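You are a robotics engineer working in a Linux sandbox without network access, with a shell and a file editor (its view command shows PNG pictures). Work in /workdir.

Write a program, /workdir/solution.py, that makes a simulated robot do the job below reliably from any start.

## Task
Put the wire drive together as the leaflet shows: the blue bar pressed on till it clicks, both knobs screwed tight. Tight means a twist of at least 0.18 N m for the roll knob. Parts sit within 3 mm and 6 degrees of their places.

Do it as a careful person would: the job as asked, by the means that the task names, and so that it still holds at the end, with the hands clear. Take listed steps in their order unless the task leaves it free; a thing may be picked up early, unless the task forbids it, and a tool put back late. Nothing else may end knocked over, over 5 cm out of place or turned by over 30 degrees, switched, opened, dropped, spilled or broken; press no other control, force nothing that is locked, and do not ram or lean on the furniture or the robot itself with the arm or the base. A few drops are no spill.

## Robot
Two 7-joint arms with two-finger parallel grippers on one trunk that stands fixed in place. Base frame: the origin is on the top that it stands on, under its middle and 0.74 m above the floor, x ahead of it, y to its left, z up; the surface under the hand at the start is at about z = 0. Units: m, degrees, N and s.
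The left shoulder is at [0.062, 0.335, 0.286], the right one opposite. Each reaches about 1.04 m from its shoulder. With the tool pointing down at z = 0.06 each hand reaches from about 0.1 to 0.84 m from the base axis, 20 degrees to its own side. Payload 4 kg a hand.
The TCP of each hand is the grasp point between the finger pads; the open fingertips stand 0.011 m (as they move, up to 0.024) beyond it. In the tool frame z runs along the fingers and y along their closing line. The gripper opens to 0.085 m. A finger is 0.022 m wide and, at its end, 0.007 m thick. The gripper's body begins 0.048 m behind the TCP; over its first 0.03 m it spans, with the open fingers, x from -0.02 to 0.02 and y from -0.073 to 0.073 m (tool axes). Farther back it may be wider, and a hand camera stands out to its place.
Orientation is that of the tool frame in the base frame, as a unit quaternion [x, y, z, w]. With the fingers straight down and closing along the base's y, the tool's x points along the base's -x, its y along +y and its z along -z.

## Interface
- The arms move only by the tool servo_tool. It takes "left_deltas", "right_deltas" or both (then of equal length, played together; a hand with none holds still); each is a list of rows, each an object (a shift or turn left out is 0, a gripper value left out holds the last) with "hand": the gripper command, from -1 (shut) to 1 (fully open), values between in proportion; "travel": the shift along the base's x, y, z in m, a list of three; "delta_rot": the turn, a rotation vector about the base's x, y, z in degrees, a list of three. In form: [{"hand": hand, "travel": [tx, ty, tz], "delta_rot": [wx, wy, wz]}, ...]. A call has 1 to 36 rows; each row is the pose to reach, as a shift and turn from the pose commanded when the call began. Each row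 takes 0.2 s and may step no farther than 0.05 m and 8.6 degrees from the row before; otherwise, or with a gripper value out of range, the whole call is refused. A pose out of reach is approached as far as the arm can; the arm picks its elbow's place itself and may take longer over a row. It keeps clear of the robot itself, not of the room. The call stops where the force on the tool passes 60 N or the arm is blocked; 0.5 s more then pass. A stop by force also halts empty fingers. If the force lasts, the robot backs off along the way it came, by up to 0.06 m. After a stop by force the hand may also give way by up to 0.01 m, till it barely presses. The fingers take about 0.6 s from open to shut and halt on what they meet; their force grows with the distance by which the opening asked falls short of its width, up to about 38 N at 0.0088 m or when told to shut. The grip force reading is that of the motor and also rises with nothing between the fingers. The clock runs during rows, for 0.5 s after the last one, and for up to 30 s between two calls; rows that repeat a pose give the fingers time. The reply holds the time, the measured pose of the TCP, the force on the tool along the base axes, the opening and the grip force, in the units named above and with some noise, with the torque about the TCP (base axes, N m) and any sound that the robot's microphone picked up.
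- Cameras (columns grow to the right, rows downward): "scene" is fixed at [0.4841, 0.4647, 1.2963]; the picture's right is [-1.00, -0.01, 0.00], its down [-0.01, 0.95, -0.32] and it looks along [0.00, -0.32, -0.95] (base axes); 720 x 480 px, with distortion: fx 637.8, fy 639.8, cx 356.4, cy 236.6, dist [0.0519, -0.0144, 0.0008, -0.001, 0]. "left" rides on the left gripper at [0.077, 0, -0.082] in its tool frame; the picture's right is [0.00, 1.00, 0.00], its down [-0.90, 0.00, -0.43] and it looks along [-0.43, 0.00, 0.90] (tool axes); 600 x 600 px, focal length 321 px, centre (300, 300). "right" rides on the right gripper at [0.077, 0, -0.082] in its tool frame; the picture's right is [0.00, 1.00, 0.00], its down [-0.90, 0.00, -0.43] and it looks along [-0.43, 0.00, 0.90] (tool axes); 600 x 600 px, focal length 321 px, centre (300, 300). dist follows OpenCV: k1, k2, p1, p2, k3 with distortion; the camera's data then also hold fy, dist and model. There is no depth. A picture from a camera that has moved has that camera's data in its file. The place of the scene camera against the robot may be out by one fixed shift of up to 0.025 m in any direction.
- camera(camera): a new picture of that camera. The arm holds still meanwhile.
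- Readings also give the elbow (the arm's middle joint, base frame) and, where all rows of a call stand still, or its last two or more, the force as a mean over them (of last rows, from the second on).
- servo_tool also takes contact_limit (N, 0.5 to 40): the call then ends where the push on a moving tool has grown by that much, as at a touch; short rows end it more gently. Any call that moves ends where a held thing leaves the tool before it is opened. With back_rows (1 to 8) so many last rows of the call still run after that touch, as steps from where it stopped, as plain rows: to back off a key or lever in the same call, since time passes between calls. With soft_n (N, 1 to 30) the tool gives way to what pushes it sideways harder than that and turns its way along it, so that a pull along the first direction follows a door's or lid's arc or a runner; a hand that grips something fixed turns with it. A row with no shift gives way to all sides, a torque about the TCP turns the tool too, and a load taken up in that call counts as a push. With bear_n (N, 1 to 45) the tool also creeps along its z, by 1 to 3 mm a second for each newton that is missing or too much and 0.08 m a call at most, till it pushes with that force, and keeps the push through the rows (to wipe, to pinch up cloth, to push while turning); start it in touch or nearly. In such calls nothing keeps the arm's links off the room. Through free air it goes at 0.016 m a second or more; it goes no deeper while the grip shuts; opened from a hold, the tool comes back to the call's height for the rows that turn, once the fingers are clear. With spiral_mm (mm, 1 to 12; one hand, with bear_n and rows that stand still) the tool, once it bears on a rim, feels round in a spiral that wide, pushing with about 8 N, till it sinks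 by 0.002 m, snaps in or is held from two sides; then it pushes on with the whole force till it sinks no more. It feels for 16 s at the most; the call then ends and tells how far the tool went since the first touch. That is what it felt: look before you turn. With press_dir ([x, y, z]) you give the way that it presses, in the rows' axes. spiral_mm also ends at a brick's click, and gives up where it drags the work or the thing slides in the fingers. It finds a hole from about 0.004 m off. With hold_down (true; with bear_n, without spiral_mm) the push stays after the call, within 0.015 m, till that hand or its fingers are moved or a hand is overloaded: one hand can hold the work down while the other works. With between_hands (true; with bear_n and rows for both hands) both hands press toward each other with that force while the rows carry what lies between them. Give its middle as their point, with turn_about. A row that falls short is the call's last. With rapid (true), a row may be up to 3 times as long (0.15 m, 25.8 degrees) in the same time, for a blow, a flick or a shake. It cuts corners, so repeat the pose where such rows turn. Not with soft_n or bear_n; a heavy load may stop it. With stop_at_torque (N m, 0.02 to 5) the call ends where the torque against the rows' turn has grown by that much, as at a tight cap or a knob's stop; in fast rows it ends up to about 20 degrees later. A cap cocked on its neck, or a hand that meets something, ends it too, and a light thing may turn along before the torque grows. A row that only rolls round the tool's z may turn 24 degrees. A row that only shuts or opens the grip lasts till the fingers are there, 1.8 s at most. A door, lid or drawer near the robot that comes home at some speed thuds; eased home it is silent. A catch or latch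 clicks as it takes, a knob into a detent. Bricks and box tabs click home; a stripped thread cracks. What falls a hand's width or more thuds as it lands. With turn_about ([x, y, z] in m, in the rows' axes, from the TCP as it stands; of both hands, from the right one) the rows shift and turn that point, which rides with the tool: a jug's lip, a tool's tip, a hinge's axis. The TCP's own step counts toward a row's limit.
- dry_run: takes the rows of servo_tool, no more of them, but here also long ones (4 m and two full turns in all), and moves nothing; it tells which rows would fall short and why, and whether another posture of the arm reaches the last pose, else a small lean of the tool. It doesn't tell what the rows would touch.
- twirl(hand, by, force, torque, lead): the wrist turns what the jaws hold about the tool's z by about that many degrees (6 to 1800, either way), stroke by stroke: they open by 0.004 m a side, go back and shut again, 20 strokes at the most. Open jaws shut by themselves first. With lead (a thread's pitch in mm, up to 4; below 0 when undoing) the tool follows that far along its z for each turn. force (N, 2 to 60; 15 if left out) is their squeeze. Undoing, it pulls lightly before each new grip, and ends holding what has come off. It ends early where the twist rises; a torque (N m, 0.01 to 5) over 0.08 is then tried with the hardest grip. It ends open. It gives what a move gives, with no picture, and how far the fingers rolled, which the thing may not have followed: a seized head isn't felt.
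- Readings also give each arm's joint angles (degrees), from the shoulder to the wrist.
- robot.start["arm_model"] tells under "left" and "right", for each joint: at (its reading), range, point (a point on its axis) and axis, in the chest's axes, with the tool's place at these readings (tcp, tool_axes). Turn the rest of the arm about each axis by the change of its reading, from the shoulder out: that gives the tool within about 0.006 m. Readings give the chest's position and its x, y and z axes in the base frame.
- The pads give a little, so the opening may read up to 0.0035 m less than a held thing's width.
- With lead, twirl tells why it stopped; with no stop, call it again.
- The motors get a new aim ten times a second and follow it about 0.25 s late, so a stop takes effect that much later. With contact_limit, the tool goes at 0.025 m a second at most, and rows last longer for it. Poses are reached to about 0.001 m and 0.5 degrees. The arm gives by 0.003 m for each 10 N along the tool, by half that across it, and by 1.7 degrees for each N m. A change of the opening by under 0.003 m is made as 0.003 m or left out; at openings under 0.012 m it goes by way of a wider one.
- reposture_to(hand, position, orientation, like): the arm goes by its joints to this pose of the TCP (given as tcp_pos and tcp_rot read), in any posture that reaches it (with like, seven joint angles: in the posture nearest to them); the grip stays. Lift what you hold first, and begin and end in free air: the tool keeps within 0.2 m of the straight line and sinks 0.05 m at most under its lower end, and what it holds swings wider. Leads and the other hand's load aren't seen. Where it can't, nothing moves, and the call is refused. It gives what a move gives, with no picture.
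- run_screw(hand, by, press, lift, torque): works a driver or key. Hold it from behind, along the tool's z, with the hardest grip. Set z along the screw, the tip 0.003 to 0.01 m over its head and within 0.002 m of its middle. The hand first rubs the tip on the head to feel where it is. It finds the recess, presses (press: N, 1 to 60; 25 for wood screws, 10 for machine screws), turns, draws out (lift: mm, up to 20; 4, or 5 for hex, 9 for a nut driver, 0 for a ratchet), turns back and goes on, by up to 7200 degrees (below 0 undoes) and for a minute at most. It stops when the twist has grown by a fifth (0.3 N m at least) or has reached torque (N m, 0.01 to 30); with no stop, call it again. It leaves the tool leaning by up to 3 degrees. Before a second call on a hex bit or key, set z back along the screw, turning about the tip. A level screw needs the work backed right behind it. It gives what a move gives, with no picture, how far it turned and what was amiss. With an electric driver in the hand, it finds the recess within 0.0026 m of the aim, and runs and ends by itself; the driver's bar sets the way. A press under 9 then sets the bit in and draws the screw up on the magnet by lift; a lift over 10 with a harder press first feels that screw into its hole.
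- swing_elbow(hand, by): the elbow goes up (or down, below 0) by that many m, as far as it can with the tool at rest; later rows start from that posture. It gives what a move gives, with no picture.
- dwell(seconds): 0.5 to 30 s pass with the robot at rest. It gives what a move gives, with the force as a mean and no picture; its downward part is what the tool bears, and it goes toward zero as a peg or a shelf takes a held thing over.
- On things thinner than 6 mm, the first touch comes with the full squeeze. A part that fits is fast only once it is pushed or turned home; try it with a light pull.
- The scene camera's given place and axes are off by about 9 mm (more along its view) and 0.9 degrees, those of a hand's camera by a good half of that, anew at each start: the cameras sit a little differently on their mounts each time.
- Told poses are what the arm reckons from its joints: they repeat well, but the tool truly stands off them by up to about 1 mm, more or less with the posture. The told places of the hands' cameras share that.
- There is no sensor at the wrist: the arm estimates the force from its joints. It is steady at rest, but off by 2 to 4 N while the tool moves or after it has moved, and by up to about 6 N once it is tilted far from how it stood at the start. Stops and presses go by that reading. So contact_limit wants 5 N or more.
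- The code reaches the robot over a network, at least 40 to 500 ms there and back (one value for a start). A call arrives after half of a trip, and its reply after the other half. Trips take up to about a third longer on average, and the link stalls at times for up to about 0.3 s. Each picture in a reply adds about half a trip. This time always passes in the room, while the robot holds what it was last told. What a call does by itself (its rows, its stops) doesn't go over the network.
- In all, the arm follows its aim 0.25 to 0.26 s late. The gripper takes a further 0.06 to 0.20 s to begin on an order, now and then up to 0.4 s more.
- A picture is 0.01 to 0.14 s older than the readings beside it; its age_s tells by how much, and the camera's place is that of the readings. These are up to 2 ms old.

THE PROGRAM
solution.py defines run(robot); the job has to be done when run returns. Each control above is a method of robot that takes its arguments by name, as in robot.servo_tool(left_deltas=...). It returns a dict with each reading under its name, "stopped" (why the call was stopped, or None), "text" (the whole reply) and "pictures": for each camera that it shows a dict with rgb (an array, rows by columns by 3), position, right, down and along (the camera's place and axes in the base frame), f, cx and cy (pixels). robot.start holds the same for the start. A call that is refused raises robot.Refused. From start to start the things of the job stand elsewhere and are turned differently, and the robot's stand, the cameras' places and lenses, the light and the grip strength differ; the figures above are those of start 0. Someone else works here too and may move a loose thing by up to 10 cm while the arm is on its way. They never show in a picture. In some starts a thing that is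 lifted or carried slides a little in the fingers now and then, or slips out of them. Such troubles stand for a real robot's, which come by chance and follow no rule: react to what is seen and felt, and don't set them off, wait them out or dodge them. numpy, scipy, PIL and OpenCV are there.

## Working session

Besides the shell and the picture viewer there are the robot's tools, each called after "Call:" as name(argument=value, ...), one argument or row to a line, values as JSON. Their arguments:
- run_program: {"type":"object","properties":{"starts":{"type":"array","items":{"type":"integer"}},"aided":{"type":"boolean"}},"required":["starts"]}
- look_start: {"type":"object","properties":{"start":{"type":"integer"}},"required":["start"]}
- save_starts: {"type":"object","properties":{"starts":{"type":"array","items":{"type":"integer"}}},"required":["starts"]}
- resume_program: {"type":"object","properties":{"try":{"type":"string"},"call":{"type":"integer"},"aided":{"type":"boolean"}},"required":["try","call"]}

Start 0 reads:
time_s: 0.0
left_tcp_pos: [0.3634, 0.0969, 0.3633]
left_tcp_rot: [0.001, 1.0, -0.001, 0.0]
left_wrist_force: [0.0, 0.0, 0.0]
left_torque: [0.0, 0.0, 0.0]
left_grip_width: 0.0852
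left_grasp_force: 0.1
left_joint angles: [24.8, 10.2, -15.4, 85.2, 2.7, 84.9, 139.8]
left_elbow: [0.128, 0.305, 0.7001]
right_tcp_pos: [0.4665, -0.2792, 0.3492]
right_tcp_rot: [-0.001, 1.0, -0.001, 0.002]
right_wrist_force: [0.0, 0.0, 0.0]
right_torque: [0.0, 0.0, 0.0]
right_grip_width: 0.0852
right_grasp_force: 0.0
right_joint angles: [-39.8, 34.6, -84.4, 81.8, 34.7, 93.5, 139.2]
right_elbow: [0.2319, -0.4882, 0.6359]
chest position: [0.0002, -0.0001, 0.2859]
chest axes: [[1.0, -0.0002, 0.0], [0.0002, 1.0, 0.0], [0.0, 0.0, 1.0]]
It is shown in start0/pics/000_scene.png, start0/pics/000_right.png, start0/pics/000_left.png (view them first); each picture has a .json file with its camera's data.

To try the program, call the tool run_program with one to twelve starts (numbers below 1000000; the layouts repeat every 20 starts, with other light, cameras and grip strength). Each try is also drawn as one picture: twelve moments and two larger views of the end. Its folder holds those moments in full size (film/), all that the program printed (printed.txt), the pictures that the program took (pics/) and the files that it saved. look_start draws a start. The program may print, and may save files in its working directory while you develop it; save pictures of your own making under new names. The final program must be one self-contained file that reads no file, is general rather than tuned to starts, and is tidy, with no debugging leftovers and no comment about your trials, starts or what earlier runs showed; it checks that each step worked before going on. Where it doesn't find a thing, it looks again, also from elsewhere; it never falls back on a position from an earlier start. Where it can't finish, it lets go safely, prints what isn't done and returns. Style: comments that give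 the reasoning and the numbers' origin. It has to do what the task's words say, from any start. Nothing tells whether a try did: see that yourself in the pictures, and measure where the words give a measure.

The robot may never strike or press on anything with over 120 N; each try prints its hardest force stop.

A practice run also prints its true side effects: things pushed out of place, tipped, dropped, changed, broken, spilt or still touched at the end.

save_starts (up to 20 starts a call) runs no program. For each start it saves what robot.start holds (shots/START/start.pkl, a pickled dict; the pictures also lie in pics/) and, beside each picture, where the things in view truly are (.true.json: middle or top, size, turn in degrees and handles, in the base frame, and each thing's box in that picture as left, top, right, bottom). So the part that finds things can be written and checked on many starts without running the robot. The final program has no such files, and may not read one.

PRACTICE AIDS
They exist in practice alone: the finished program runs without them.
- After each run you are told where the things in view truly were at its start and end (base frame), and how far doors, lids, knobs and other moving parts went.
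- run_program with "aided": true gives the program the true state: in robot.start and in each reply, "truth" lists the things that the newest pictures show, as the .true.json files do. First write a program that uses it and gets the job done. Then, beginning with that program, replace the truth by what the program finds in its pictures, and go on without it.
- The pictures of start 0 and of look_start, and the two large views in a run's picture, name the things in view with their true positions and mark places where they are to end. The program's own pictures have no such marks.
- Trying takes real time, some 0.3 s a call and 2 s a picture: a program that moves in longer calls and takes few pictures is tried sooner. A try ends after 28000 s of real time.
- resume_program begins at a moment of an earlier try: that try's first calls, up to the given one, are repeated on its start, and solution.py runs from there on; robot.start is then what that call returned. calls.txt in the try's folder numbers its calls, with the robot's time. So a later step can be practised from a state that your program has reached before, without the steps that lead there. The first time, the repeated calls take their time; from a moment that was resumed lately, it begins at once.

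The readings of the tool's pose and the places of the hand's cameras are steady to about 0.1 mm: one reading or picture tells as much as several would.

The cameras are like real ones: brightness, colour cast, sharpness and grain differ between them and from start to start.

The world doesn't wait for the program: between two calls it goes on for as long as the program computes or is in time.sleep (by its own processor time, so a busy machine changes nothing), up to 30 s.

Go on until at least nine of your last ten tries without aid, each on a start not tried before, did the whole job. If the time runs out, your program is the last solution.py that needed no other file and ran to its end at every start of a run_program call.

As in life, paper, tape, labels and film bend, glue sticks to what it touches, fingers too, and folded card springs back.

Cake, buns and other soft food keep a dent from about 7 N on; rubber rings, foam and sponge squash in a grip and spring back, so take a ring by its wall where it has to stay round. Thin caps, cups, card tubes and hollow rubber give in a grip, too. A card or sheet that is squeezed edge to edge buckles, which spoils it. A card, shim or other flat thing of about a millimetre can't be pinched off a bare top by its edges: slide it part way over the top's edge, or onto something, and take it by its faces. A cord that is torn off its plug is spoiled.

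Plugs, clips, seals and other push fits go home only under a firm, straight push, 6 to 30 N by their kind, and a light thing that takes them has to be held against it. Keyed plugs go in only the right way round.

```bash
cd /workdir; ls -laR . | head -50; cat start0/pics/*.json; nproc; free -g; python3 -c "import cv2, scipy, numpy; print(cv2.__version__, scipy.__version__, numpy.__version__)"
```

```text
.:
total 16
drwxr-xr-x  4 agent agent 4096 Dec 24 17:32 .
drwxr-xr-x 22 root  root  4096 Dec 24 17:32 ..
drwxr-xr-x  2 agent agent 4096 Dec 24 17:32 pics
drwxr-xr-x  3 agent agent 4096 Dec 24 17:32 start0

./pics:
total 8
drwxr-xr-x 2 agent agent 4096 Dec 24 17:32 .
drwxr-xr-x 4 agent agent 4096 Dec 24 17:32 ..

./start0:
total 12
drwxr-xr-x 3 agent agent 4096 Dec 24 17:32 .
drwxr-xr-x 4 agent agent 4096 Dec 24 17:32 ..
drwxr-xr-x 2 agent agent 4096 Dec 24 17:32 pics

./start0/pics:
total 1432
drwxr-xr-x 2 agent agent   4096 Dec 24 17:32 .
drwxr-xr-x 3 agent agent   4096 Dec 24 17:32 ..
-rw-r--r-- 1 agent agent    196 Jan  1  1970 000_left.json
-rw-r--r-- 1 agent agent 496450 Jan  1  1970 000_left.png
-rw-r--r-- 1 agent agent    196 Jan  1  1970 000_right.json
-rw-r--r-- 1 agent agent 470087 Jan  1  1970 000_right.png
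-rw-r--r-- 1 agent agent    274 Jan  1  1970 000_scene.json
-rw-r--r-- 1 agent agent 473501 Jan  1  1970 000_scene.png
{"position": [0.2857, 0.0966, 0.4443], "right": [0.0007, 1.0, 0.0002], "down": [0.9026, -0.0007, 0.4306], "along": [0.4305, -0.0001, -0.9026], "f": 320.8, "cx": 300.0, "cy": 300.0, "age_s": 0.043}{"position": [0.3895, -0.279, 0.4304], "right": [-0.0025, 1.0, -0.0008], "down": [0.9013, 0.0026, 0.4332], "along": [0.4332, 0.0004, -0.9013], "f": 320.8, "cx": 300.0, "cy": 300.0, "age_s": 0.033}{"position": [0.4841, 0.4647, 1.2963], "right": [-1.0, -0.0069, 0.0], "down": [-0.0065, 0.9471, -0.3207], "along": [0.0022, -0.3207, -0.9472], "f": 637.8, "cx": 356.4, "cy": 236.6, "fy": 639.8, "dist": [0.0519, -0.0144, 0.0008, -0.001, 0], "model": "radial", "age_s": 0.027}2
               total        used        free      shared  buff/cache   available
Mem:               3           0           3           0           0           3
Swap:              0           0           0
4.12.0 1.16.1 2.3.5
```

View /workdir/start0/pics/000_scene.png

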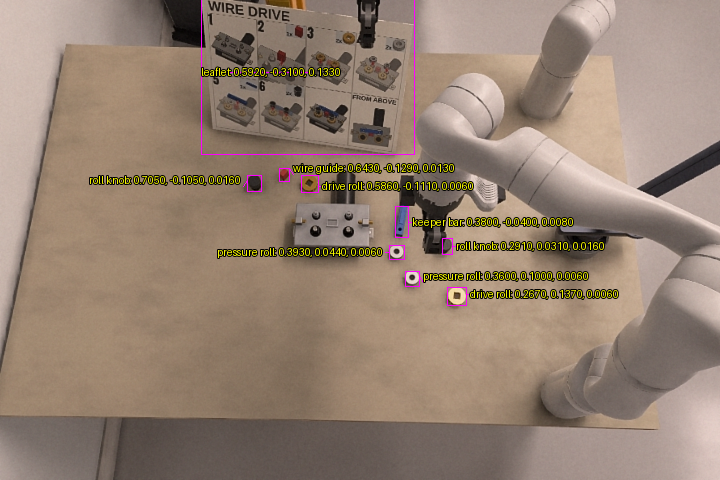

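View /workdir/start0/pics/000_right.png

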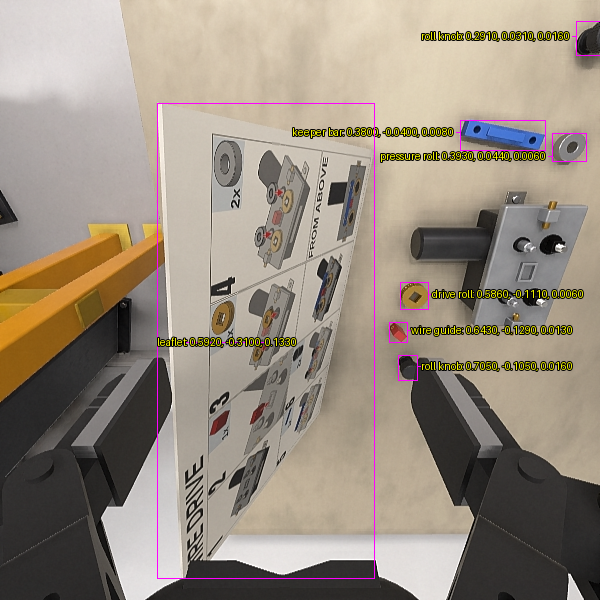

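View /workdir/start0/pics/000_left.png

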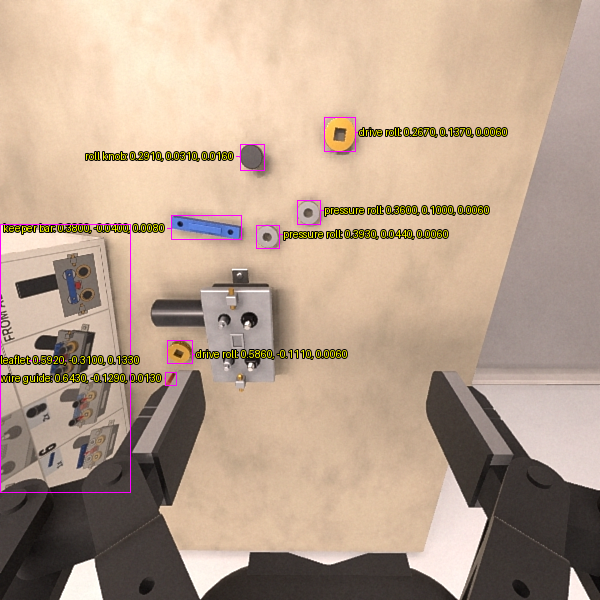

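Call:
save_starts(
  starts=[0,1,2,3,4,5,6,7,8,9,10,11,12,13,14,15,16,17,18,19],
)

```text
shots/0: start.pkl, pics/000_scene.true.json, pics/000_right.true.json, pics/000_left.true.json
shots/1: start.pkl, pics/000_scene.true.json, pics/000_right.true.json, pics/000_left.true.json
shots/2: start.pkl, pics/000_scene.true.json, pics/000_right.true.json, pics/000_left.true.json
shots/3: start.pkl, pics/000_scene.true.json, pics/000_right.true.json, pics/000_left.true.json
shots/4: start.pkl, pics/000_scene.true.json, pics/000_right.true.json, pics/000_left.true.json
shots/5: start.pkl, pics/000_scene.true.json, pics/000_right.true.json, pics/000_left.true.json
shots/6: start.pkl, pics/000_scene.true.json, pics/000_right.true.json, pics/000_left.true.json
shots/7: start.pkl, pics/000_scene.true.json, pics/000_right.true.json, pics/000_left.true.json
shots/8: start.pkl, pics/000_scene.true.json, pics/000_right.true.json, pics/000_left.true.json
shots/9: start.pkl, pics/000_scene.true.json, pics/000_right.true.json, pics/000_left.true.json
shots/10: start.pkl, pics/000_scene.true.json, pics/000_right.true.json, pics/000_left.true.json
shots/11: start.pkl, pics/000_scene.true.json, pics/000_right.true.json, pics/000_left.true.json
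shots/12: start.pkl, pics/000_scene.true.json, pics/000_right.true.json, pics/000_left.true.json
shots/13: start.pkl, pics/000_scene.true.json, pics/000_right.true.json, pics/000_left.true.json
shots/14: start.pkl, pics/000_scene.true.json, pics/000_right.true.json, pics/000_left.true.json
shots/15: start.pkl, pics/000_scene.true.json, pics/000_right.true.json, pics/000_left.true.json
shots/16: start.pkl, pics/000_scene.true.json, pics/000_right.true.json, pics/000_left.true.json
shots/17: start.pkl, pics/000_scene.true.json, pics/000_right.true.json, pics/000_left.true.json
shots/18: start.pkl, pics/000_scene.true.json, pics/000_right.true.json, pics/000_left.true.json
shots/19: start.pkl, pics/000_scene.true.json, pics/000_right.true.json, pics/000_left.true.json
```

```bash
cd /workdir; ls -R shots | head -40; cat shots/0/pics/*.true.json
```

```text
shots:
0
1
10
11
12
13
14
15
16
17
18
19
2
3
4
5
6
7
8
9

shots/0:
pics
start.pkl

shots/0/pics:
000_left.json
000_left.png
000_left.true.json
000_right.json
000_right.png
000_right.true.json
000_scene.json
000_scene.png
000_scene.true.json

shots/1:
pics
start.pkl
{"time_s": 0.0, "things": [{"name": "drive roll", "centre": [0.586, -0.111, 0.006], "size": [0.036, 0.036, 0.012], "yaw": 59.0, "tilt": 0, "foot_top_z": [0.0, 0.012], "box": [167, 340, 192, 363]}, {"name": "pressure roll", "centre": [0.393, 0.044, 0.006], "size": [0.03, 0.03, 0.012], "yaw": -6.0, "tilt": 0, "foot_top_z": [0.0, 0.012], "box": [256, 225, 279, 248]}, {"name": "drive roll", "centre": [0.267, 0.137, 0.006], "size": [0.036, 0.036, 0.012], "yaw": 83.0, "tilt": 0, "foot_top_z": [0.0, 0.012], "box": [324, 117, 355, 151]}, {"name": "pressure roll", "centre": [0.36, 0.1, 0.006], "size": [0.03, 0.03, 0.012], "yaw": -108.0, "tilt": 0, "foot_top_z": [0.0,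 0.012], "box": [297, 200, 320, 224]}, {"name": "wire guide", "centre": [0.643, -0.129, 0.013], "size": [0.018, 0.012, 0.026], "yaw": -128.0, "tilt": 0, "foot_top_z": [0.0, 0.026], "box": [165, 372, 176, 385]}, {"name": "roll knob", "centre": [0.705, -0.105, 0.016], "size": [0.027, 0.027, 0.031], "yaw": -89.0, "tilt": 0, "foot_top_z": [0.0, 0.031]}, {"name": "roll knob", "centre": [0.291, 0.031, 0.016], "size": [0.027, 0.027, 0.031], "yaw": -168.0, "tilt": 0, "foot_top_z": [0.0, 0.031], "box": [240, 144, 264, 170]}, {"name": "keeper bar", "centre": [0.38, -0.04, 0.008], "size": [0.092, 0.016, 0.016], "yaw": 81.0, "tilt": 0, "foot_top_z": [0.0, 0.016], "box": [171, 215, 241, 239]}, {"name": "leaflet", "centre": [0.592, -0.31, 0.133], "size": [0.42, 0.193, 0.265], "yaw": 173.0, "tilt": 0, "foot_top_z": [0.0, 0.265], "box": [0, 224, 130, 492]}]}{"time_s": 0.0, "things": [{"name": "drive roll", "centre": [0.586, -0.111, 0.006], "size": [0.036, 0.036, 0.012], "yaw": 59.0, "tilt": 0, "foot_top_z": [0.0, 0.012], "box": [400, 282, 428, 309]}, {"name": "pressure roll", "centre": [0.393, 0.044, 0.006], "size": [0.03, 0.03, 0.012], "yaw": -6.0, "tilt": 0, "foot_top_z": [0.0, 0.012], "box": [552, 133, 586, 161]}, {"name": "drive roll", "centre": [0.267, 0.137, 0.006], "size": [0.036, 0.036, 0.012], "yaw": 83.0, "tilt": 0, "foot_top_z": [0.0, 0.012]}, {"name": "pressure roll", "centre": [0.36, 0.1, 0.006], "size": [0.03, 0.03, 0.012], "yaw": -108.0, "tilt": 0, "foot_top_z": [0.0, 0.012]}, {"name": "wire guide", "centre": [0.643, -0.129, 0.013], "size": [0.018, 0.012, 0.026], "yaw": -128.0, "tilt": 0, "foot_top_z": [0.0, 0.026], "box": [389, 322, 407, 342]}, {"name": "roll knob", "centre": [0.705, -0.105, 0.016], "size": [0.027, 0.027, 0.031], "yaw": -89.0, "tilt": 0, "foot_top_z": [0.0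, 0.031], "box": [398, 355, 417, 380]}, {"name": "roll knob", "centre": [0.291, 0.031, 0.016], "size": [0.027, 0.027, 0.031], "yaw": -168.0, "tilt": 0, "foot_top_z": [0.0, 0.031], "box": [576, 21, 600, 55]}, {"name": "keeper bar", "centre": [0.38, -0.04, 0.008], "size": [0.092, 0.016, 0.016], "yaw": 81.0, "tilt": 0, "foot_top_z": [0.0, 0.016], "box": [460, 120, 545, 150]}, {"name": "leaflet", "centre": [0.592, -0.31, 0.133], "size": [0.42, 0.193, 0.265], "yaw": 173.0, "tilt": 0, "foot_top_z": [0.0, 0.265], "box": [157, 103, 374, 578]}]}{"time_s": 0.0, "things": [{"name": "drive roll", "centre": [0.586, -0.111, 0.006], "size": [0.036, 0.036, 0.012], "yaw": 59.0, "tilt": 0, "foot_top_z": [0.0, 0.012], "box": [301, 175, 318, 192]}, {"name": "pressure roll", "centre": [0.393, 0.044, 0.006], "size": [0.03, 0.03, 0.012], "yaw": -6.0, "tilt": 0, "foot_top_z": [0.0, 0.012], "box": [389, 245, 404, 259]}, {"name": "drive roll", "centre": [0.267, 0.137, 0.006], "size": [0.036, 0.036, 0.012], "yaw": 83.0, "tilt": 0, "foot_top_z": [0.0, 0.012], "box": [447, 287, 466, 305]}, {"name": "pressure roll", "centre": [0.36, 0.1, 0.006], "size": [0.03, 0.03, 0.012], "yaw": -108.0, "tilt": 0, "foot_top_z": [0.0, 0.012], "box": [405, 271, 419, 286]}, {"name": "wire guide", "centre": [0.643, -0.129, 0.013], "size": [0.018, 0.012, 0.026], "yaw": -128.0, "tilt": 0, "foot_top_z": [0.0, 0.026], "box": [279, 168, 289, 181]}, {"name": "roll knob", "centre": [0.705, -0.105, 0.016], "size": [0.027, 0.027, 0.031], "yaw": -89.0, "tilt": 0, "foot_top_z": [0.0, 0.031], "box": [247, 175, 261, 191]}, {"name": "roll knob", "centre": [0.291, 0.031, 0.016], "size": [0.027, 0.027, 0.031], "yaw": -168.0, "tilt": 0, "foot_top_z": [0.0, 0.031], "box": [442, 238, 452, 254]}, {"name": "keeper bar", "centre": [0.38, -0.04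, 0.008], "size": [0.092, 0.016, 0.016], "yaw": 81.0, "tilt": 0, "foot_top_z": [0.0, 0.016], "box": [395, 206, 408, 237]}, {"name": "leaflet", "centre": [0.592, -0.31, 0.133], "size": [0.42, 0.193, 0.265], "yaw": 173.0, "tilt": 0, "foot_top_z": [0.0, 0.265], "box": [201, -4, 414, 154]}]}
```

```bash
cd /workdir; cat > /tmp/a.py <<'E'
import pickle, json, numpy as np, cv2
for s in range(20):
    d=pickle.load(open(f'shots/{s}/start.pkl','rb'))
    if s==0:
        for k,v in d.items():
            if k!='pictures': print(k,v)
        print({k:{kk:(vv if kk!='rgb' else vv.shape) for kk,vv in v.items()} for k,v in d['pictures'].items()})
    t=json.load(open(f'shots/{s}/pics/000_scene.true.json'))
    print(s, d['left_tcp_pos'], d['right_tcp_pos'], d['chest position'], d['pictures']['scene']['position'])
    for th in t['things']: print('   ',th['name'],th['centre'],th['size'],th['yaw'],th['tilt'])
ims=[cv2.imread(f'shots/{s}/pics/000_scene.png') for s in range(20)]
for k in range(0,20,4):
    cv2.imwrite(f'pics/m{k}.png',np.vstack([np.hstack(ims[k:k+2]),np.hstack(ims[k+2:k+4])]))
E
python3 /tmp/a.py
```

```text
stopped None
text time_s: 0.0
left_tcp_pos: [0.3634, 0.0969, 0.3633]
left_tcp_rot: [0.001, 1.0, -0.001, 0.0]
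left_wrist_force: [0.0, 0.0, 0.0]
left_torque: [0.0, 0.0, 0.0]
left_grip_width: 0.0852
left_grasp_force: 0.1
left_joint angles: [24.8, 10.2, -15.4, 85.2, 2.7, 84.9, 139.8]
left_elbow: [0.128, 0.305, 0.7001]
right_tcp_pos: [0.4665, -0.2792, 0.3492]
right_tcp_rot: [-0.001, 1.0, -0.001, 0.002]
right_wrist_force: [0.0, 0.0, 0.0]
right_torque: [0.0, 0.0, 0.0]
right_grip_width: 0.0852
right_grasp_force: 0.0
right_joint angles: [-39.8, 34.6, -84.4, 81.8, 34.7, 93.5, 139.2]
right_elbow: [0.2319, -0.4882, 0.6359]
chest position: [0.0002, -0.0001, 0.2859]
chest axes: [[1.0, -0.0002, 0.0], [0.0002, 1.0, 0.0], [0.0, 0.0, 1.0]]
time_s 0.0
left_tcp_pos [0.3634, 0.0969, 0.3633]
left_tcp_rot [0.001, 1.0, -0.001, 0.0]
left_wrist_force [0.0, 0.0, 0.0]
left_torque [0.0, 0.0, 0.0]
left_grip_width 0.0852
left_grasp_force 0.1
left_joint angles [24.8, 10.2, -15.4, 85.2, 2.7, 84.9, 139.8]
left_elbow [0.128, 0.305, 0.7001]
right_tcp_pos [0.4665, -0.2792, 0.3492]
right_tcp_rot [-0.001, 1.0, -0.001, 0.002]
right_wrist_force [0.0, 0.0, 0.0]
right_torque [0.0, 0.0, 0.0]
right_grip_width 0.0852
right_grasp_force 0.0
right_joint angles [-39.8, 34.6, -84.4, 81.8, 34.7, 93.5, 139.2]
right_elbow [0.2319, -0.4882, 0.6359]
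chest position [0.0002, -0.0001, 0.2859]
chest axes [[1.0, -0.0002, 0.0], [0.0002, 1.0, 0.0], [0.0, 0.0, 1.0]]
arm_model {'left': {'at': [24.8, 10.16, -15.42, 85.24, 2.66, 84.89, 139.84], 'range': [[-175.0, 175.0], [-126.0, 126.0], [-175.0, 175.0], [2.0, 145.0], [-175.0, 175.0], [-117.0, 117.0], [-175.0, 175.0]], 'point': [[0.06, 0.33, -0.1283], [0.0623, 0.3349, 0.0], [0.0986, 0.3251, 0.2071], [0.1282, 0.3046, 0.4145], [0.2827, 0.1657, 0.3965], [0.3631, 0.0974, 0.3872], [0.3631, 0.097, 0.2197]], 'axis': [[0.0, 0.0, -1.0], [0.4195, 0.9077, 0.0], [0.1602, -0.074, 0.9843], [0.642, 0.7653, -0.0469], [0.7605, -0.6434, -0.0878], [0.6458, 0.7635, -0.0006], [0.0005, -0.0012, -1.0]], 'slides': [False, False, False, False, False, False, False], 'tcp': [0.3631, 0.0969, 0.0777], 'tool_axes': [[-1.0, 0.0011, -0.0005], [0.0011, 1.0, -0.0012], [0.0005, -0.0012, -1.0]]}, 'right': {'at': [-39.84, 34.57, -84.39, 81.83, 34.66, 93.49, 139.2], 'range': [[-175.0, 175.0], [-126.0, 126.0], [-175.0, 175.0], [2.0, 145.0], [-175.0, 175.0], [-117.0, 117.0], [-175.0, 175.0]], 'point': [[0.06, -0.33, -0.1283], [0.0566, -0.3341, 0.0], [0.1441, -0.4155, 0.1733], [0.2322, -0.4881, 0.3501], [0.3857, -0.348, 0.3667], [0.4655, -0.2787, 0.3733], [0.466, -0.2788, 0.2058]], 'axis': [[0.0, 0.0, 1.0], [0.6406, 0.7679, 0.0], [-0.4356, 0.3635, -0.8235], [-0.5667, 0.6, 0.5646], [-0.7542, -0.6537, -0.0622], [-0.6548, 0.7558, -0.0036], [-0.0034, 0.0018, 1.0]], 'slides': [False, False, False, False, False, False, False], 'tcp': [0.4665, -0.2791, 0.0638], 'tool_axes': [[-1.0, -0.0018, -0.0034], [-0.0018, 1.0, -0.0018], [0.0034, -0.0018, -1.0]]}}
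{'scene': {'position': array([0.4841, 0.4647, 1.2963]), 'right': array([-1.    , -0.0069,  0.    ]), 'down': array([-0.0065,  0.9471, -0.3207]), 'along': array([ 0.0022, -0.3207, -0.9472]), 'f': 637.8, 'cx': 356.4, 'cy': 236.6, 'fy': 639.8, 'dist': array([ 0.0519, -0.0144,  0.0008, -0.001 ,  0.    ]), 'model': 'radial', 'age_s': 0.027, 'rgb': (480, 720, 3)}, 'right': {'position': array([ 0.3895, -0.279 ,  0.4304]), 'right': array([-2.5e-03,  1.0e+00, -8.0e-04]), 'down': array([0.9013, 0.0026, 0.4332]), 'along': array([ 4.332e-01,  4.000e-04, -9.013e-01]), 'f': 320.8, 'cx': 300.0, 'cy': 300.0, 'age_s': 0.033, 'rgb': (600, 600, 3)}, 'left': {'position': array([0.2857, 0.0966, 0.4443]), 'right': array([7.e-04, 1.e+00, 2.e-04]), 'down': array([ 9.026e-01, -7.000e-04,  4.306e-01]), 'along': array([ 4.305e-01, -1.000e-04, -9.026e-01]), 'f': 320.8, 'cx': 300.0, 'cy': 300.0, 'age_s': 0.043, 'rgb': (600, 600, 3)}}
0 [0.3634, 0.0969, 0.3633] [0.4665, -0.2792, 0.3492] [0.0002, -0.0001, 0.2859] [0.4841 0.4647 1.2963]
    drive roll [0.586, -0.111, 0.006] [0.036, 0.036, 0.012] 59.0 0
    pressure roll [0.393, 0.044, 0.006] [0.03, 0.03, 0.012] -6.0 0
    drive roll [0.267, 0.137, 0.006] [0.036, 0.036, 0.012] 83.0 0
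    pressure roll [0.36, 0.1, 0.006] [0.03, 0.03, 0.012] -108.0 0
    wire guide [0.643, -0.129, 0.013] [0.018, 0.012, 0.026] -128.0 0
    roll knob [0.705, -0.105, 0.016] [0.027, 0.027, 0.031] -89.0 0
    roll knob [0.291, 0.031, 0.016] [0.027, 0.027, 0.031] -168.0 0
    keeper bar [0.38, -0.04, 0.008] [0.092, 0.016, 0.016] 81.0 0
    leaflet [0.592, -0.31, 0.133] [0.42, 0.193, 0.265] 173.0 0
1 [0.4416, 0.128, 0.2892] [0.4267, -0.1718, 0.35] [-0.0, 0.0, 0.2858] [0.0128 0.6837 0.3472]
    drive roll [0.693, -0.054, 0.006] [0.036, 0.036, 0.012] -162.0 0
    pressure roll [0.35, -0.093, 0.006] [0.03, 0.03, 0.012] 158.0 0
    drive roll [0.278, -0.075, 0.006] [0.036, 0.036, 0.012] 16.0 0
    pressure roll [0.485, 0.152, 0.006] [0.03, 0.03, 0.012] -42.0 0
    wire guide [0.792, -0.008, 0.013] [0.018, 0.012, 0.026] 88.0 0
    roll knob [0.701, 0.027, 0.016] [0.027, 0.027, 0.031] -88.0 0
    roll knob [0.461, -0.063, 0.016] [0.027, 0.027, 0.031] 86.0 0
    keeper bar [0.176, 0.058, 0.008] [0.092, 0.016, 0.016] 126.0 0
    leaflet [0.611, -0.256, 0.133] [0.42, 0.193, 0.265] 171.0 0
2 [0.4119, 0.2033, 0.3382] [0.4321, -0.1582, 0.3591] [-0.0001, -0.0001, 0.2856] [0.5981 0.2487 1.0083]
    drive roll [0.453, 0.261, 0.006] [0.036, 0.036, 0.012] 3.0 0
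    pressure roll [0.387, 0.21, 0.006] [0.03, 0.03, 0.012] 148.0 0
    drive roll [0.283, 0.066, 0.006] [0.036, 0.036, 0.012] 130.0 0
    pressure roll [0.508, -0.076, 0.006] [0.03, 0.03, 0.012] 44.0 0
    wire guide [0.671, -0.016, 0.013] [0.018, 0.012, 0.026] -108.0 0
    roll knob [0.614, 0.039, 0.016] [0.027, 0.027, 0.031] 156.0 0
    roll knob [0.387, -0.105, 0.016] [0.027, 0.027, 0.031] -101.0 0
    keeper bar [0.175, -0.089, 0.008] [0.092, 0.016, 0.016] -80.0 0
    leaflet [0.454, -0.271, 0.133] [0.42, 0.193, 0.265] -178.0 0
3 [0.3411, 0.1587, 0.3695] [0.4236, -0.1792, 0.3778] [-0.0001, -0.0001, 0.2857] [0.8212 0.2147 0.9439]
    drive roll [0.769, -0.016, 0.006] [0.036, 0.036, 0.012] -126.0 0
    pressure roll [0.388, -0.121, 0.006] [0.03, 0.03, 0.012] -38.0 0
    drive roll [0.418, -0.057, 0.006] [0.036, 0.036, 0.012] -139.0 0
    pressure roll [0.665, -0.004, 0.006] [0.03, 0.03, 0.012] -24.0 0
    wire guide [0.618, 0.169, 0.013] [0.018, 0.012, 0.026] 60.0 0
    roll knob [0.708, 0.087, 0.016] [0.027, 0.027, 0.031] 16.0 0
    roll knob [0.54, -0.109, 0.016] [0.027, 0.027, 0.031] 33.0 0
    keeper bar [0.268, 0.137, 0.008] [0.092, 0.016, 0.016] -10.0 0
    leaflet [0.536, -0.309, 0.133] [0.42, 0.193, 0.265] 172.0 0
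4 [0.4219, 0.1832, 0.2748] [0.4188, -0.1899, 0.3173] [0.0001, 0.0, 0.2857] [ 0.6716 -0.7037  0.4799]
    drive roll [0.239, 0.116, 0.006] [0.036, 0.036, 0.012] -47.0 0
    pressure roll [0.38, -0.053, 0.006] [0.03, 0.03, 0.012] -76.0 0
    drive roll [0.492, -0.076, 0.006] [0.036, 0.036, 0.012] -14.0 0
    pressure roll [0.153, -0.104, 0.006] [0.03, 0.03, 0.012] -166.0 0
    wire guide [0.316, 0.049, 0.013] [0.018, 0.012, 0.026] -52.0 0
    roll knob [0.071, 0.095, 0.016] [0.027, 0.027, 0.031] 103.0 0
    roll knob [0.358, -0.152, 0.016] [0.027, 0.027, 0.031] 146.0 0
    keeper bar [0.382, -0.333, 0.008] [0.092, 0.016, 0.016] -2.0 0
    leaflet [0.491, 0.166, 0.133] [0.42, 0.193, 0.265] -46.0 0
5 [0.4278, 0.1694, 0.3283] [0.4719, -0.2702, 0.3096] [-0.0, -0.0002, 0.2859] [ 0.5733 -0.7495  0.4277]
    drive roll [0.234, 0.148, 0.006] [0.036, 0.036, 0.012] 132.0 0
    pressure roll [0.082, 0.028, 0.006] [0.03, 0.03, 0.012] -144.0 0
    drive roll [0.416, -0.18, 0.006] [0.036, 0.036, 0.012] 154.0 0
    pressure roll [0.185, -0.099, 0.006] [0.03, 0.03, 0.012] -76.0 0
    wire guide [0.319, 0.063, 0.013] [0.018, 0.012, 0.026] 173.0 0
    roll knob [0.151, -0.144, 0.016] [0.027, 0.027, 0.031] -150.0 0
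    roll knob [0.396, -0.098, 0.016] [0.027, 0.027, 0.031] -38.0 0
    keeper bar [0.289, -0.314, 0.008] [0.092, 0.016, 0.016] -92.0 0
    leaflet [0.492, 0.155, 0.133] [0.42, 0.193, 0.265] -47.0 0
6 [0.4393, 0.1355, 0.3418] [0.4664, -0.2799, 0.3302] [-0.0, 0.0002, 0.286] [-0.2809  0.2474  0.4446]
    drive roll [0.655, 0.116, 0.006] [0.036, 0.036, 0.012] 1.0 0
    pressure roll [0.57, -0.118, 0.006] [0.03, 0.03, 0.012] 176.0 0
    drive roll [0.262, -0.059, 0.006] [0.036, 0.036, 0.012] 129.0 0
    pressure roll [0.454, 0.159, 0.006] [0.03, 0.03, 0.012] -44.0 0
    wire guide [0.619, -0.114, 0.013] [0.018, 0.012, 0.026] 63.0 0
    roll knob [0.566, 0.124, 0.016] [0.027, 0.027, 0.031] 12.0 0
    roll knob [0.516, -0.163, 0.016] [0.027, 0.027, 0.031] 156.0 0
    keeper bar [0.393, -0.113, 0.008] [0.092, 0.016, 0.016] 99.0 0
    leaflet [0.444, -0.315, 0.133] [0.42, 0.193, 0.265] 177.0 0
7 [0.4185, 0.1911, 0.322] [0.4939, -0.2266, 0.3053] [0.0001, -0.0002, 0.2857] [1.0183 0.5417 0.4955]
    drive roll [0.445, 0.105, 0.006] [0.036, 0.036, 0.012] 55.0 0
    pressure roll [0.529, 0.114, 0.006] [0.03, 0.03, 0.012] -16.0 0
    drive roll [0.184, -0.058, 0.006] [0.036, 0.036, 0.012] -158.0 0
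    pressure roll [0.651, -0.04, 0.006] [0.03, 0.03, 0.012] 95.0 0
    wire guide [0.637, 0.092, 0.013] [0.018, 0.012, 0.026] 39.0 0
    roll knob [0.654, -0.101, 0.016] [0.027, 0.027, 0.031] -28.0 0
    roll knob [0.219, 0.012, 0.016] [0.027, 0.027, 0.031] -71.0 0
    keeper bar [0.342, -0.05, 0.008] [0.092, 0.016, 0.016] -42.0 0
    leaflet [0.57, -0.302, 0.133] [0.42, 0.193, 0.265] -173.0 0
8 [0.4168, 0.1938, 0.2722] [0.4399, -0.1342, 0.2804] [-0.0, -0.0, 0.2857] [1.0319 0.6617 0.3266]
    drive roll [0.414, 0.049, 0.006] [0.036, 0.036, 0.012] 150.0 0
    pressure roll [0.735, -0.027, 0.006] [0.03, 0.03, 0.012] -14.0 0
    drive roll [0.342, 0.146, 0.006] [0.036, 0.036, 0.012] -76.0 0
    pressure roll [0.226, 0.132, 0.006] [0.03, 0.03, 0.012] 12.0 0
    wire guide [0.685, -0.044, 0.013] [0.018, 0.012, 0.026] 154.0 0
    roll knob [0.72, 0.079, 0.016] [0.027, 0.027, 0.031] -143.0 0
    roll knob [0.264, -0.075, 0.016] [0.027, 0.027, 0.031] 54.0 0
    keeper bar [0.358, -0.046, 0.008] [0.092, 0.016, 0.016] -164.0 0
    leaflet [0.527, -0.265, 0.133] [0.42, 0.193, 0.265] -180.0 0
9 [0.4055, 0.2174, 0.3333] [0.4906, -0.2347, 0.2875] [-0.0, 0.0001, 0.2859] [-0.2396  0.3207  0.4599]
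    drive roll [0.693, 0.01, 0.006] [0.036, 0.036, 0.012] 75.0 0
    pressure roll [0.572, -0.1, 0.006] [0.03, 0.03, 0.012] 59.0 0
    drive roll [0.372, 0.192, 0.006] [0.036, 0.036, 0.012] -68.0 0
    pressure roll [0.429, -0.136, 0.006] [0.03, 0.03, 0.012] -72.0 0
    wire guide [0.562, -0.158, 0.013] [0.018, 0.012, 0.026] 127.0 0
    roll knob [0.876, -0.02, 0.016] [0.027, 0.027, 0.031] 102.0 0
    roll knob [0.328, 0.032, 0.016] [0.027, 0.027, 0.031] -150.0 0
    keeper bar [0.206, -0.007, 0.008] [0.092, 0.016, 0.016] -24.0 0
    leaflet [0.446, -0.308, 0.133] [0.42, 0.193, 0.265] 173.0 0
10 [0.3979, 0.2297, 0.301] [0.424, -0.1784, 0.3177] [-0.0, 0.0002, 0.2858] [1.0161 0.6206 0.4629]
    drive roll [0.764, 0.059, 0.006] [0.036, 0.036, 0.012] -21.0 0
    pressure roll [0.748, 0.253, 0.006] [0.03, 0.03, 0.012] 37.0 0
    drive roll [0.513, 0.145, 0.006] [0.036, 0.036, 0.012] 155.0 0
    pressure roll [0.44, 0.133, 0.006] [0.03, 0.03, 0.012] 131.0 0
    wire guide [0.716, 0.166, 0.013] [0.018, 0.012, 0.026] -98.0 0
    roll knob [0.731, -0.022, 0.016] [0.027, 0.027, 0.031] -95.0 0
    roll knob [0.672, -0.059, 0.016] [0.027, 0.027, 0.031] 138.0 0
    keeper bar [0.25, 0.03, 0.008] [0.092, 0.016, 0.016] -68.0 0
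    leaflet [0.565, -0.221, 0.133] [0.42, 0.193, 0.265] -173.0 0
11 [0.4137, 0.2011, 0.3034] [0.4337, -0.1537, 0.3551] [0.0001, -0.0, 0.2858] [0.7526 0.1937 0.9438]
    drive roll [0.753, -0.03, 0.006] [0.036, 0.036, 0.012] 176.0 0
    pressure roll [0.831, 0.088, 0.006] [0.03, 0.03, 0.012] -23.0 0
    drive roll [0.222, 0.08, 0.006] [0.036, 0.036, 0.012] 57.0 0
    pressure roll [0.56, -0.086, 0.006] [0.03, 0.03, 0.012] -92.0 0
    wire guide [0.635, 0.075, 0.013] [0.018, 0.012, 0.026] 5.0 0
    roll knob [0.682, -0.109, 0.016] [0.027, 0.027, 0.031] 33.0 0
    roll knob [0.578, 0.086, 0.016] [0.027, 0.027, 0.031] -135.0 0
    keeper bar [0.412, 0.164, 0.008] [0.092, 0.016, 0.016] 144.0 0
    leaflet [0.548, -0.29, 0.133] [0.42, 0.193, 0.265] 167.0 0
12 [0.4247, 0.1763, 0.3745] [0.4307, -0.1611, 0.3184] [0.0, 0.0002, 0.2855] [0.5669 0.3911 1.3336]
    drive roll [0.667, -0.066, 0.006] [0.036, 0.036, 0.012] -155.0 0
    pressure roll [0.738, -0.049, 0.006] [0.03, 0.03, 0.012] -52.0 0
    drive roll [0.32, 0.085, 0.006] [0.036, 0.036, 0.012] 102.0 0
    pressure roll [0.448, 0.096, 0.006] [0.03, 0.03, 0.012] 26.0 0
    wire guide [0.692, 0.032, 0.013] [0.018, 0.012, 0.026] 40.0 0
    roll knob [0.738, -0.216, 0.016] [0.027, 0.027, 0.031] 150.0 0
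    roll knob [0.369, -0.039, 0.016] [0.027, 0.027, 0.031] -54.0 0
    keeper bar [0.226, 0.121, 0.008] [0.092, 0.016, 0.016] -89.0 0
    leaflet [0.465, -0.267, 0.133] [0.42, 0.193, 0.265] 176.0 0
13 [0.4059, 0.2157, 0.3252] [0.4362, -0.1441, 0.2758] [0.0, 0.0003, 0.2856] [1.0214 0.7144 0.5194]
    drive roll [0.731, 0.129, 0.006] [0.036, 0.036, 0.012] 50.0 0
    pressure roll [0.589, 0.107, 0.006] [0.03, 0.03, 0.012] -5.0 0
    drive roll [0.342, -0.028, 0.006] [0.036, 0.036, 0.012] -5.0 0
    pressure roll [0.306, -0.15, 0.006] [0.03, 0.03, 0.012] 103.0 0
    wire guide [0.744, 0.019, 0.013] [0.018, 0.012, 0.026] 43.0 0
    roll knob [0.688, 0.22, 0.016] [0.027, 0.027, 0.031] -134.0 0
    roll knob [0.516, 0.255, 0.016] [0.027, 0.027, 0.031] 158.0 0
    keeper bar [0.26, 0.014, 0.008] [0.092, 0.016, 0.016] -20.0 0
    leaflet [0.612, -0.246, 0.133] [0.42, 0.193, 0.265] -171.0 0
14 [0.4107, 0.2069, 0.3578] [0.4262, -0.1724, 0.316] [-0.0002, 0.0001, 0.286] [-0.2085  0.2695  0.3225]
    drive roll [0.427, -0.066, 0.006] [0.036, 0.036, 0.012] 90.0 0
    pressure roll [0.391, 0.144, 0.006] [0.03, 0.03, 0.012] 139.0 0
    drive roll [0.341, -0.065, 0.006] [0.036, 0.036, 0.012] -113.0 0
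    pressure roll [0.313, -0.141, 0.006] [0.03, 0.03, 0.012] -167.0 0
    wire guide [0.736, 0.025, 0.013] [0.018, 0.012, 0.026] -152.0 0
    roll knob [0.531, 0.103, 0.016] [0.027, 0.027, 0.031] 167.0 0
    roll knob [0.387, 0.069, 0.016] [0.027, 0.027, 0.031] -148.0 0
    keeper bar [0.604, -0.105, 0.008] [0.092, 0.016, 0.016] 105.0 0
    leaflet [0.628, -0.315, 0.133] [0.42, 0.193, 0.265] -173.0 0
15 [0.4167, 0.1936, 0.3236] [0.4209, -0.1857, 0.3657] [-0.0001, -0.0001, 0.286] [0.9879 0.6321 0.4919]
    drive roll [0.742, 0.103, 0.006] [0.036, 0.036, 0.012] -121.0 0
    pressure roll [0.702, -0.006, 0.006] [0.03, 0.03, 0.012] 110.0 0
    drive roll [0.547, 0.114, 0.006] [0.036, 0.036, 0.012] -115.0 0
    pressure roll [0.309, -0.027, 0.006] [0.03, 0.03, 0.012] -14.0 0
    wire guide [0.689, -0.061, 0.013] [0.018, 0.012, 0.026] 150.0 0
    roll knob [0.739, -0.109, 0.016] [0.027, 0.027, 0.031] -44.0 0
    roll knob [0.539, -0.099, 0.016] [0.027, 0.027, 0.031] -76.0 0
    keeper bar [0.348, -0.09, 0.008] [0.092, 0.016, 0.016] 9.0 0
    leaflet [0.563, -0.274, 0.133] [0.42, 0.193, 0.265] -176.0 0
16 [0.4045, 0.22, 0.349] [0.4383, -0.1395, 0.3517] [-0.0002, -0.0, 0.286] [0.0337 0.7013 0.4711]
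    drive roll [0.688, 0.099, 0.006] [0.036, 0.036, 0.012] 111.0 0
    pressure roll [0.813, -0.088, 0.006] [0.03, 0.03, 0.012] 42.0 0
    drive roll [0.451, 0.123, 0.006] [0.036, 0.036, 0.012] -166.0 0
    pressure roll [0.563, 0.168, 0.006] [0.03, 0.03, 0.012] -51.0 0
    wire guide [0.602, -0.073, 0.013] [0.018, 0.012, 0.026] -142.0 0
    roll knob [0.744, 0.047, 0.016] [0.027, 0.027, 0.031] 106.0 0
    roll knob [0.274, -0.084, 0.016] [0.027, 0.027, 0.031] -55.0 0
    keeper bar [0.271, 0.047, 0.008] [0.092, 0.016, 0.016] -27.0 0
    leaflet [0.528, -0.251, 0.133] [0.42, 0.193, 0.265] 173.0 0
17 [0.4329, 0.1553, 0.3492] [0.4079, -0.2122, 0.3593] [-0.0001, -0.0002, 0.2857] [-0.5095  0.635   0.6854]
    drive roll [0.718, 0.244, 0.006] [0.036, 0.036, 0.012] 159.0 0
    pressure roll [0.559, 0.105, 0.006] [0.03, 0.03, 0.012] 66.0 0
    drive roll [0.482, -0.075, 0.006] [0.036, 0.036, 0.012] 86.0 0
    pressure roll [0.222, -0.125, 0.006] [0.03, 0.03, 0.012] -31.0 0
    wire guide [0.606, -0.086, 0.013] [0.018, 0.012, 0.026] 125.0 0
    roll knob [0.695, -0.114, 0.016] [0.027, 0.027, 0.031] 45.0 0
    roll knob [0.423, -0.109, 0.016] [0.027, 0.027, 0.031] 74.0 0
    keeper bar [0.34, 0.037, 0.008] [0.092, 0.016, 0.016] 161.0 0
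    leaflet [0.469, -0.299, 0.133] [0.42, 0.193, 0.265] 178.0 0
18 [0.4828, 0.319, 0.2762] [0.3675, -0.0814, 0.3491] [0.0002, -0.0, 0.2857] [-0.1993  0.3269  0.5048]
    drive roll [0.764, 0.092, 0.006] [0.036, 0.036, 0.012] -134.0 0
    pressure roll [0.759, 0.15, 0.006] [0.03, 0.03, 0.012] -88.0 0
    drive roll [0.555, 0.16, 0.006] [0.036, 0.036, 0.012] -131.0 0
    pressure roll [0.315, -0.09, 0.006] [0.03, 0.03, 0.012] 174.0 0
    wire guide [0.679, -0.063, 0.013] [0.018, 0.012, 0.026] 99.0 0
    roll knob [0.72, 0.034, 0.016] [0.027, 0.027, 0.031] 105.0 0
    roll knob [0.476, 0.22, 0.016] [0.027, 0.027, 0.031] -131.0 0
    keeper bar [0.269, 0.01, 0.008] [0.092, 0.016, 0.016] 172.0 0
    leaflet [0.463, -0.267, 0.133] [0.42, 0.193, 0.265] 174.0 0
19 [0.4097, 0.2087, 0.2964] [0.4341, -0.1534, 0.329] [-0.0001, -0.0002, 0.2858] [1.0159 0.6051 0.4551]
    drive roll [0.757, -0.002, 0.006] [0.036, 0.036, 0.012] 173.0 0
    pressure roll [0.634, 0.201, 0.006] [0.03, 0.03, 0.012] 94.0 0
    drive roll [0.381, 0.095, 0.006] [0.036, 0.036, 0.012] 106.0 0
    pressure roll [0.349, -0.001, 0.006] [0.03, 0.03, 0.012] -16.0 0
    wire guide [0.67, 0.037, 0.013] [0.018, 0.012, 0.026] 159.0 0
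    roll knob [0.642, 0.133, 0.016] [0.027, 0.027, 0.031] 7.0 0
    roll knob [0.2, -0.095, 0.016] [0.027, 0.027, 0.031] 6.0 0
    keeper bar [0.605, -0.046, 0.008] [0.092, 0.016, 0.016] 3.0 0
    leaflet [0.526, -0.222, 0.133] [0.42, 0.193, 0.265] -172.0 0
```

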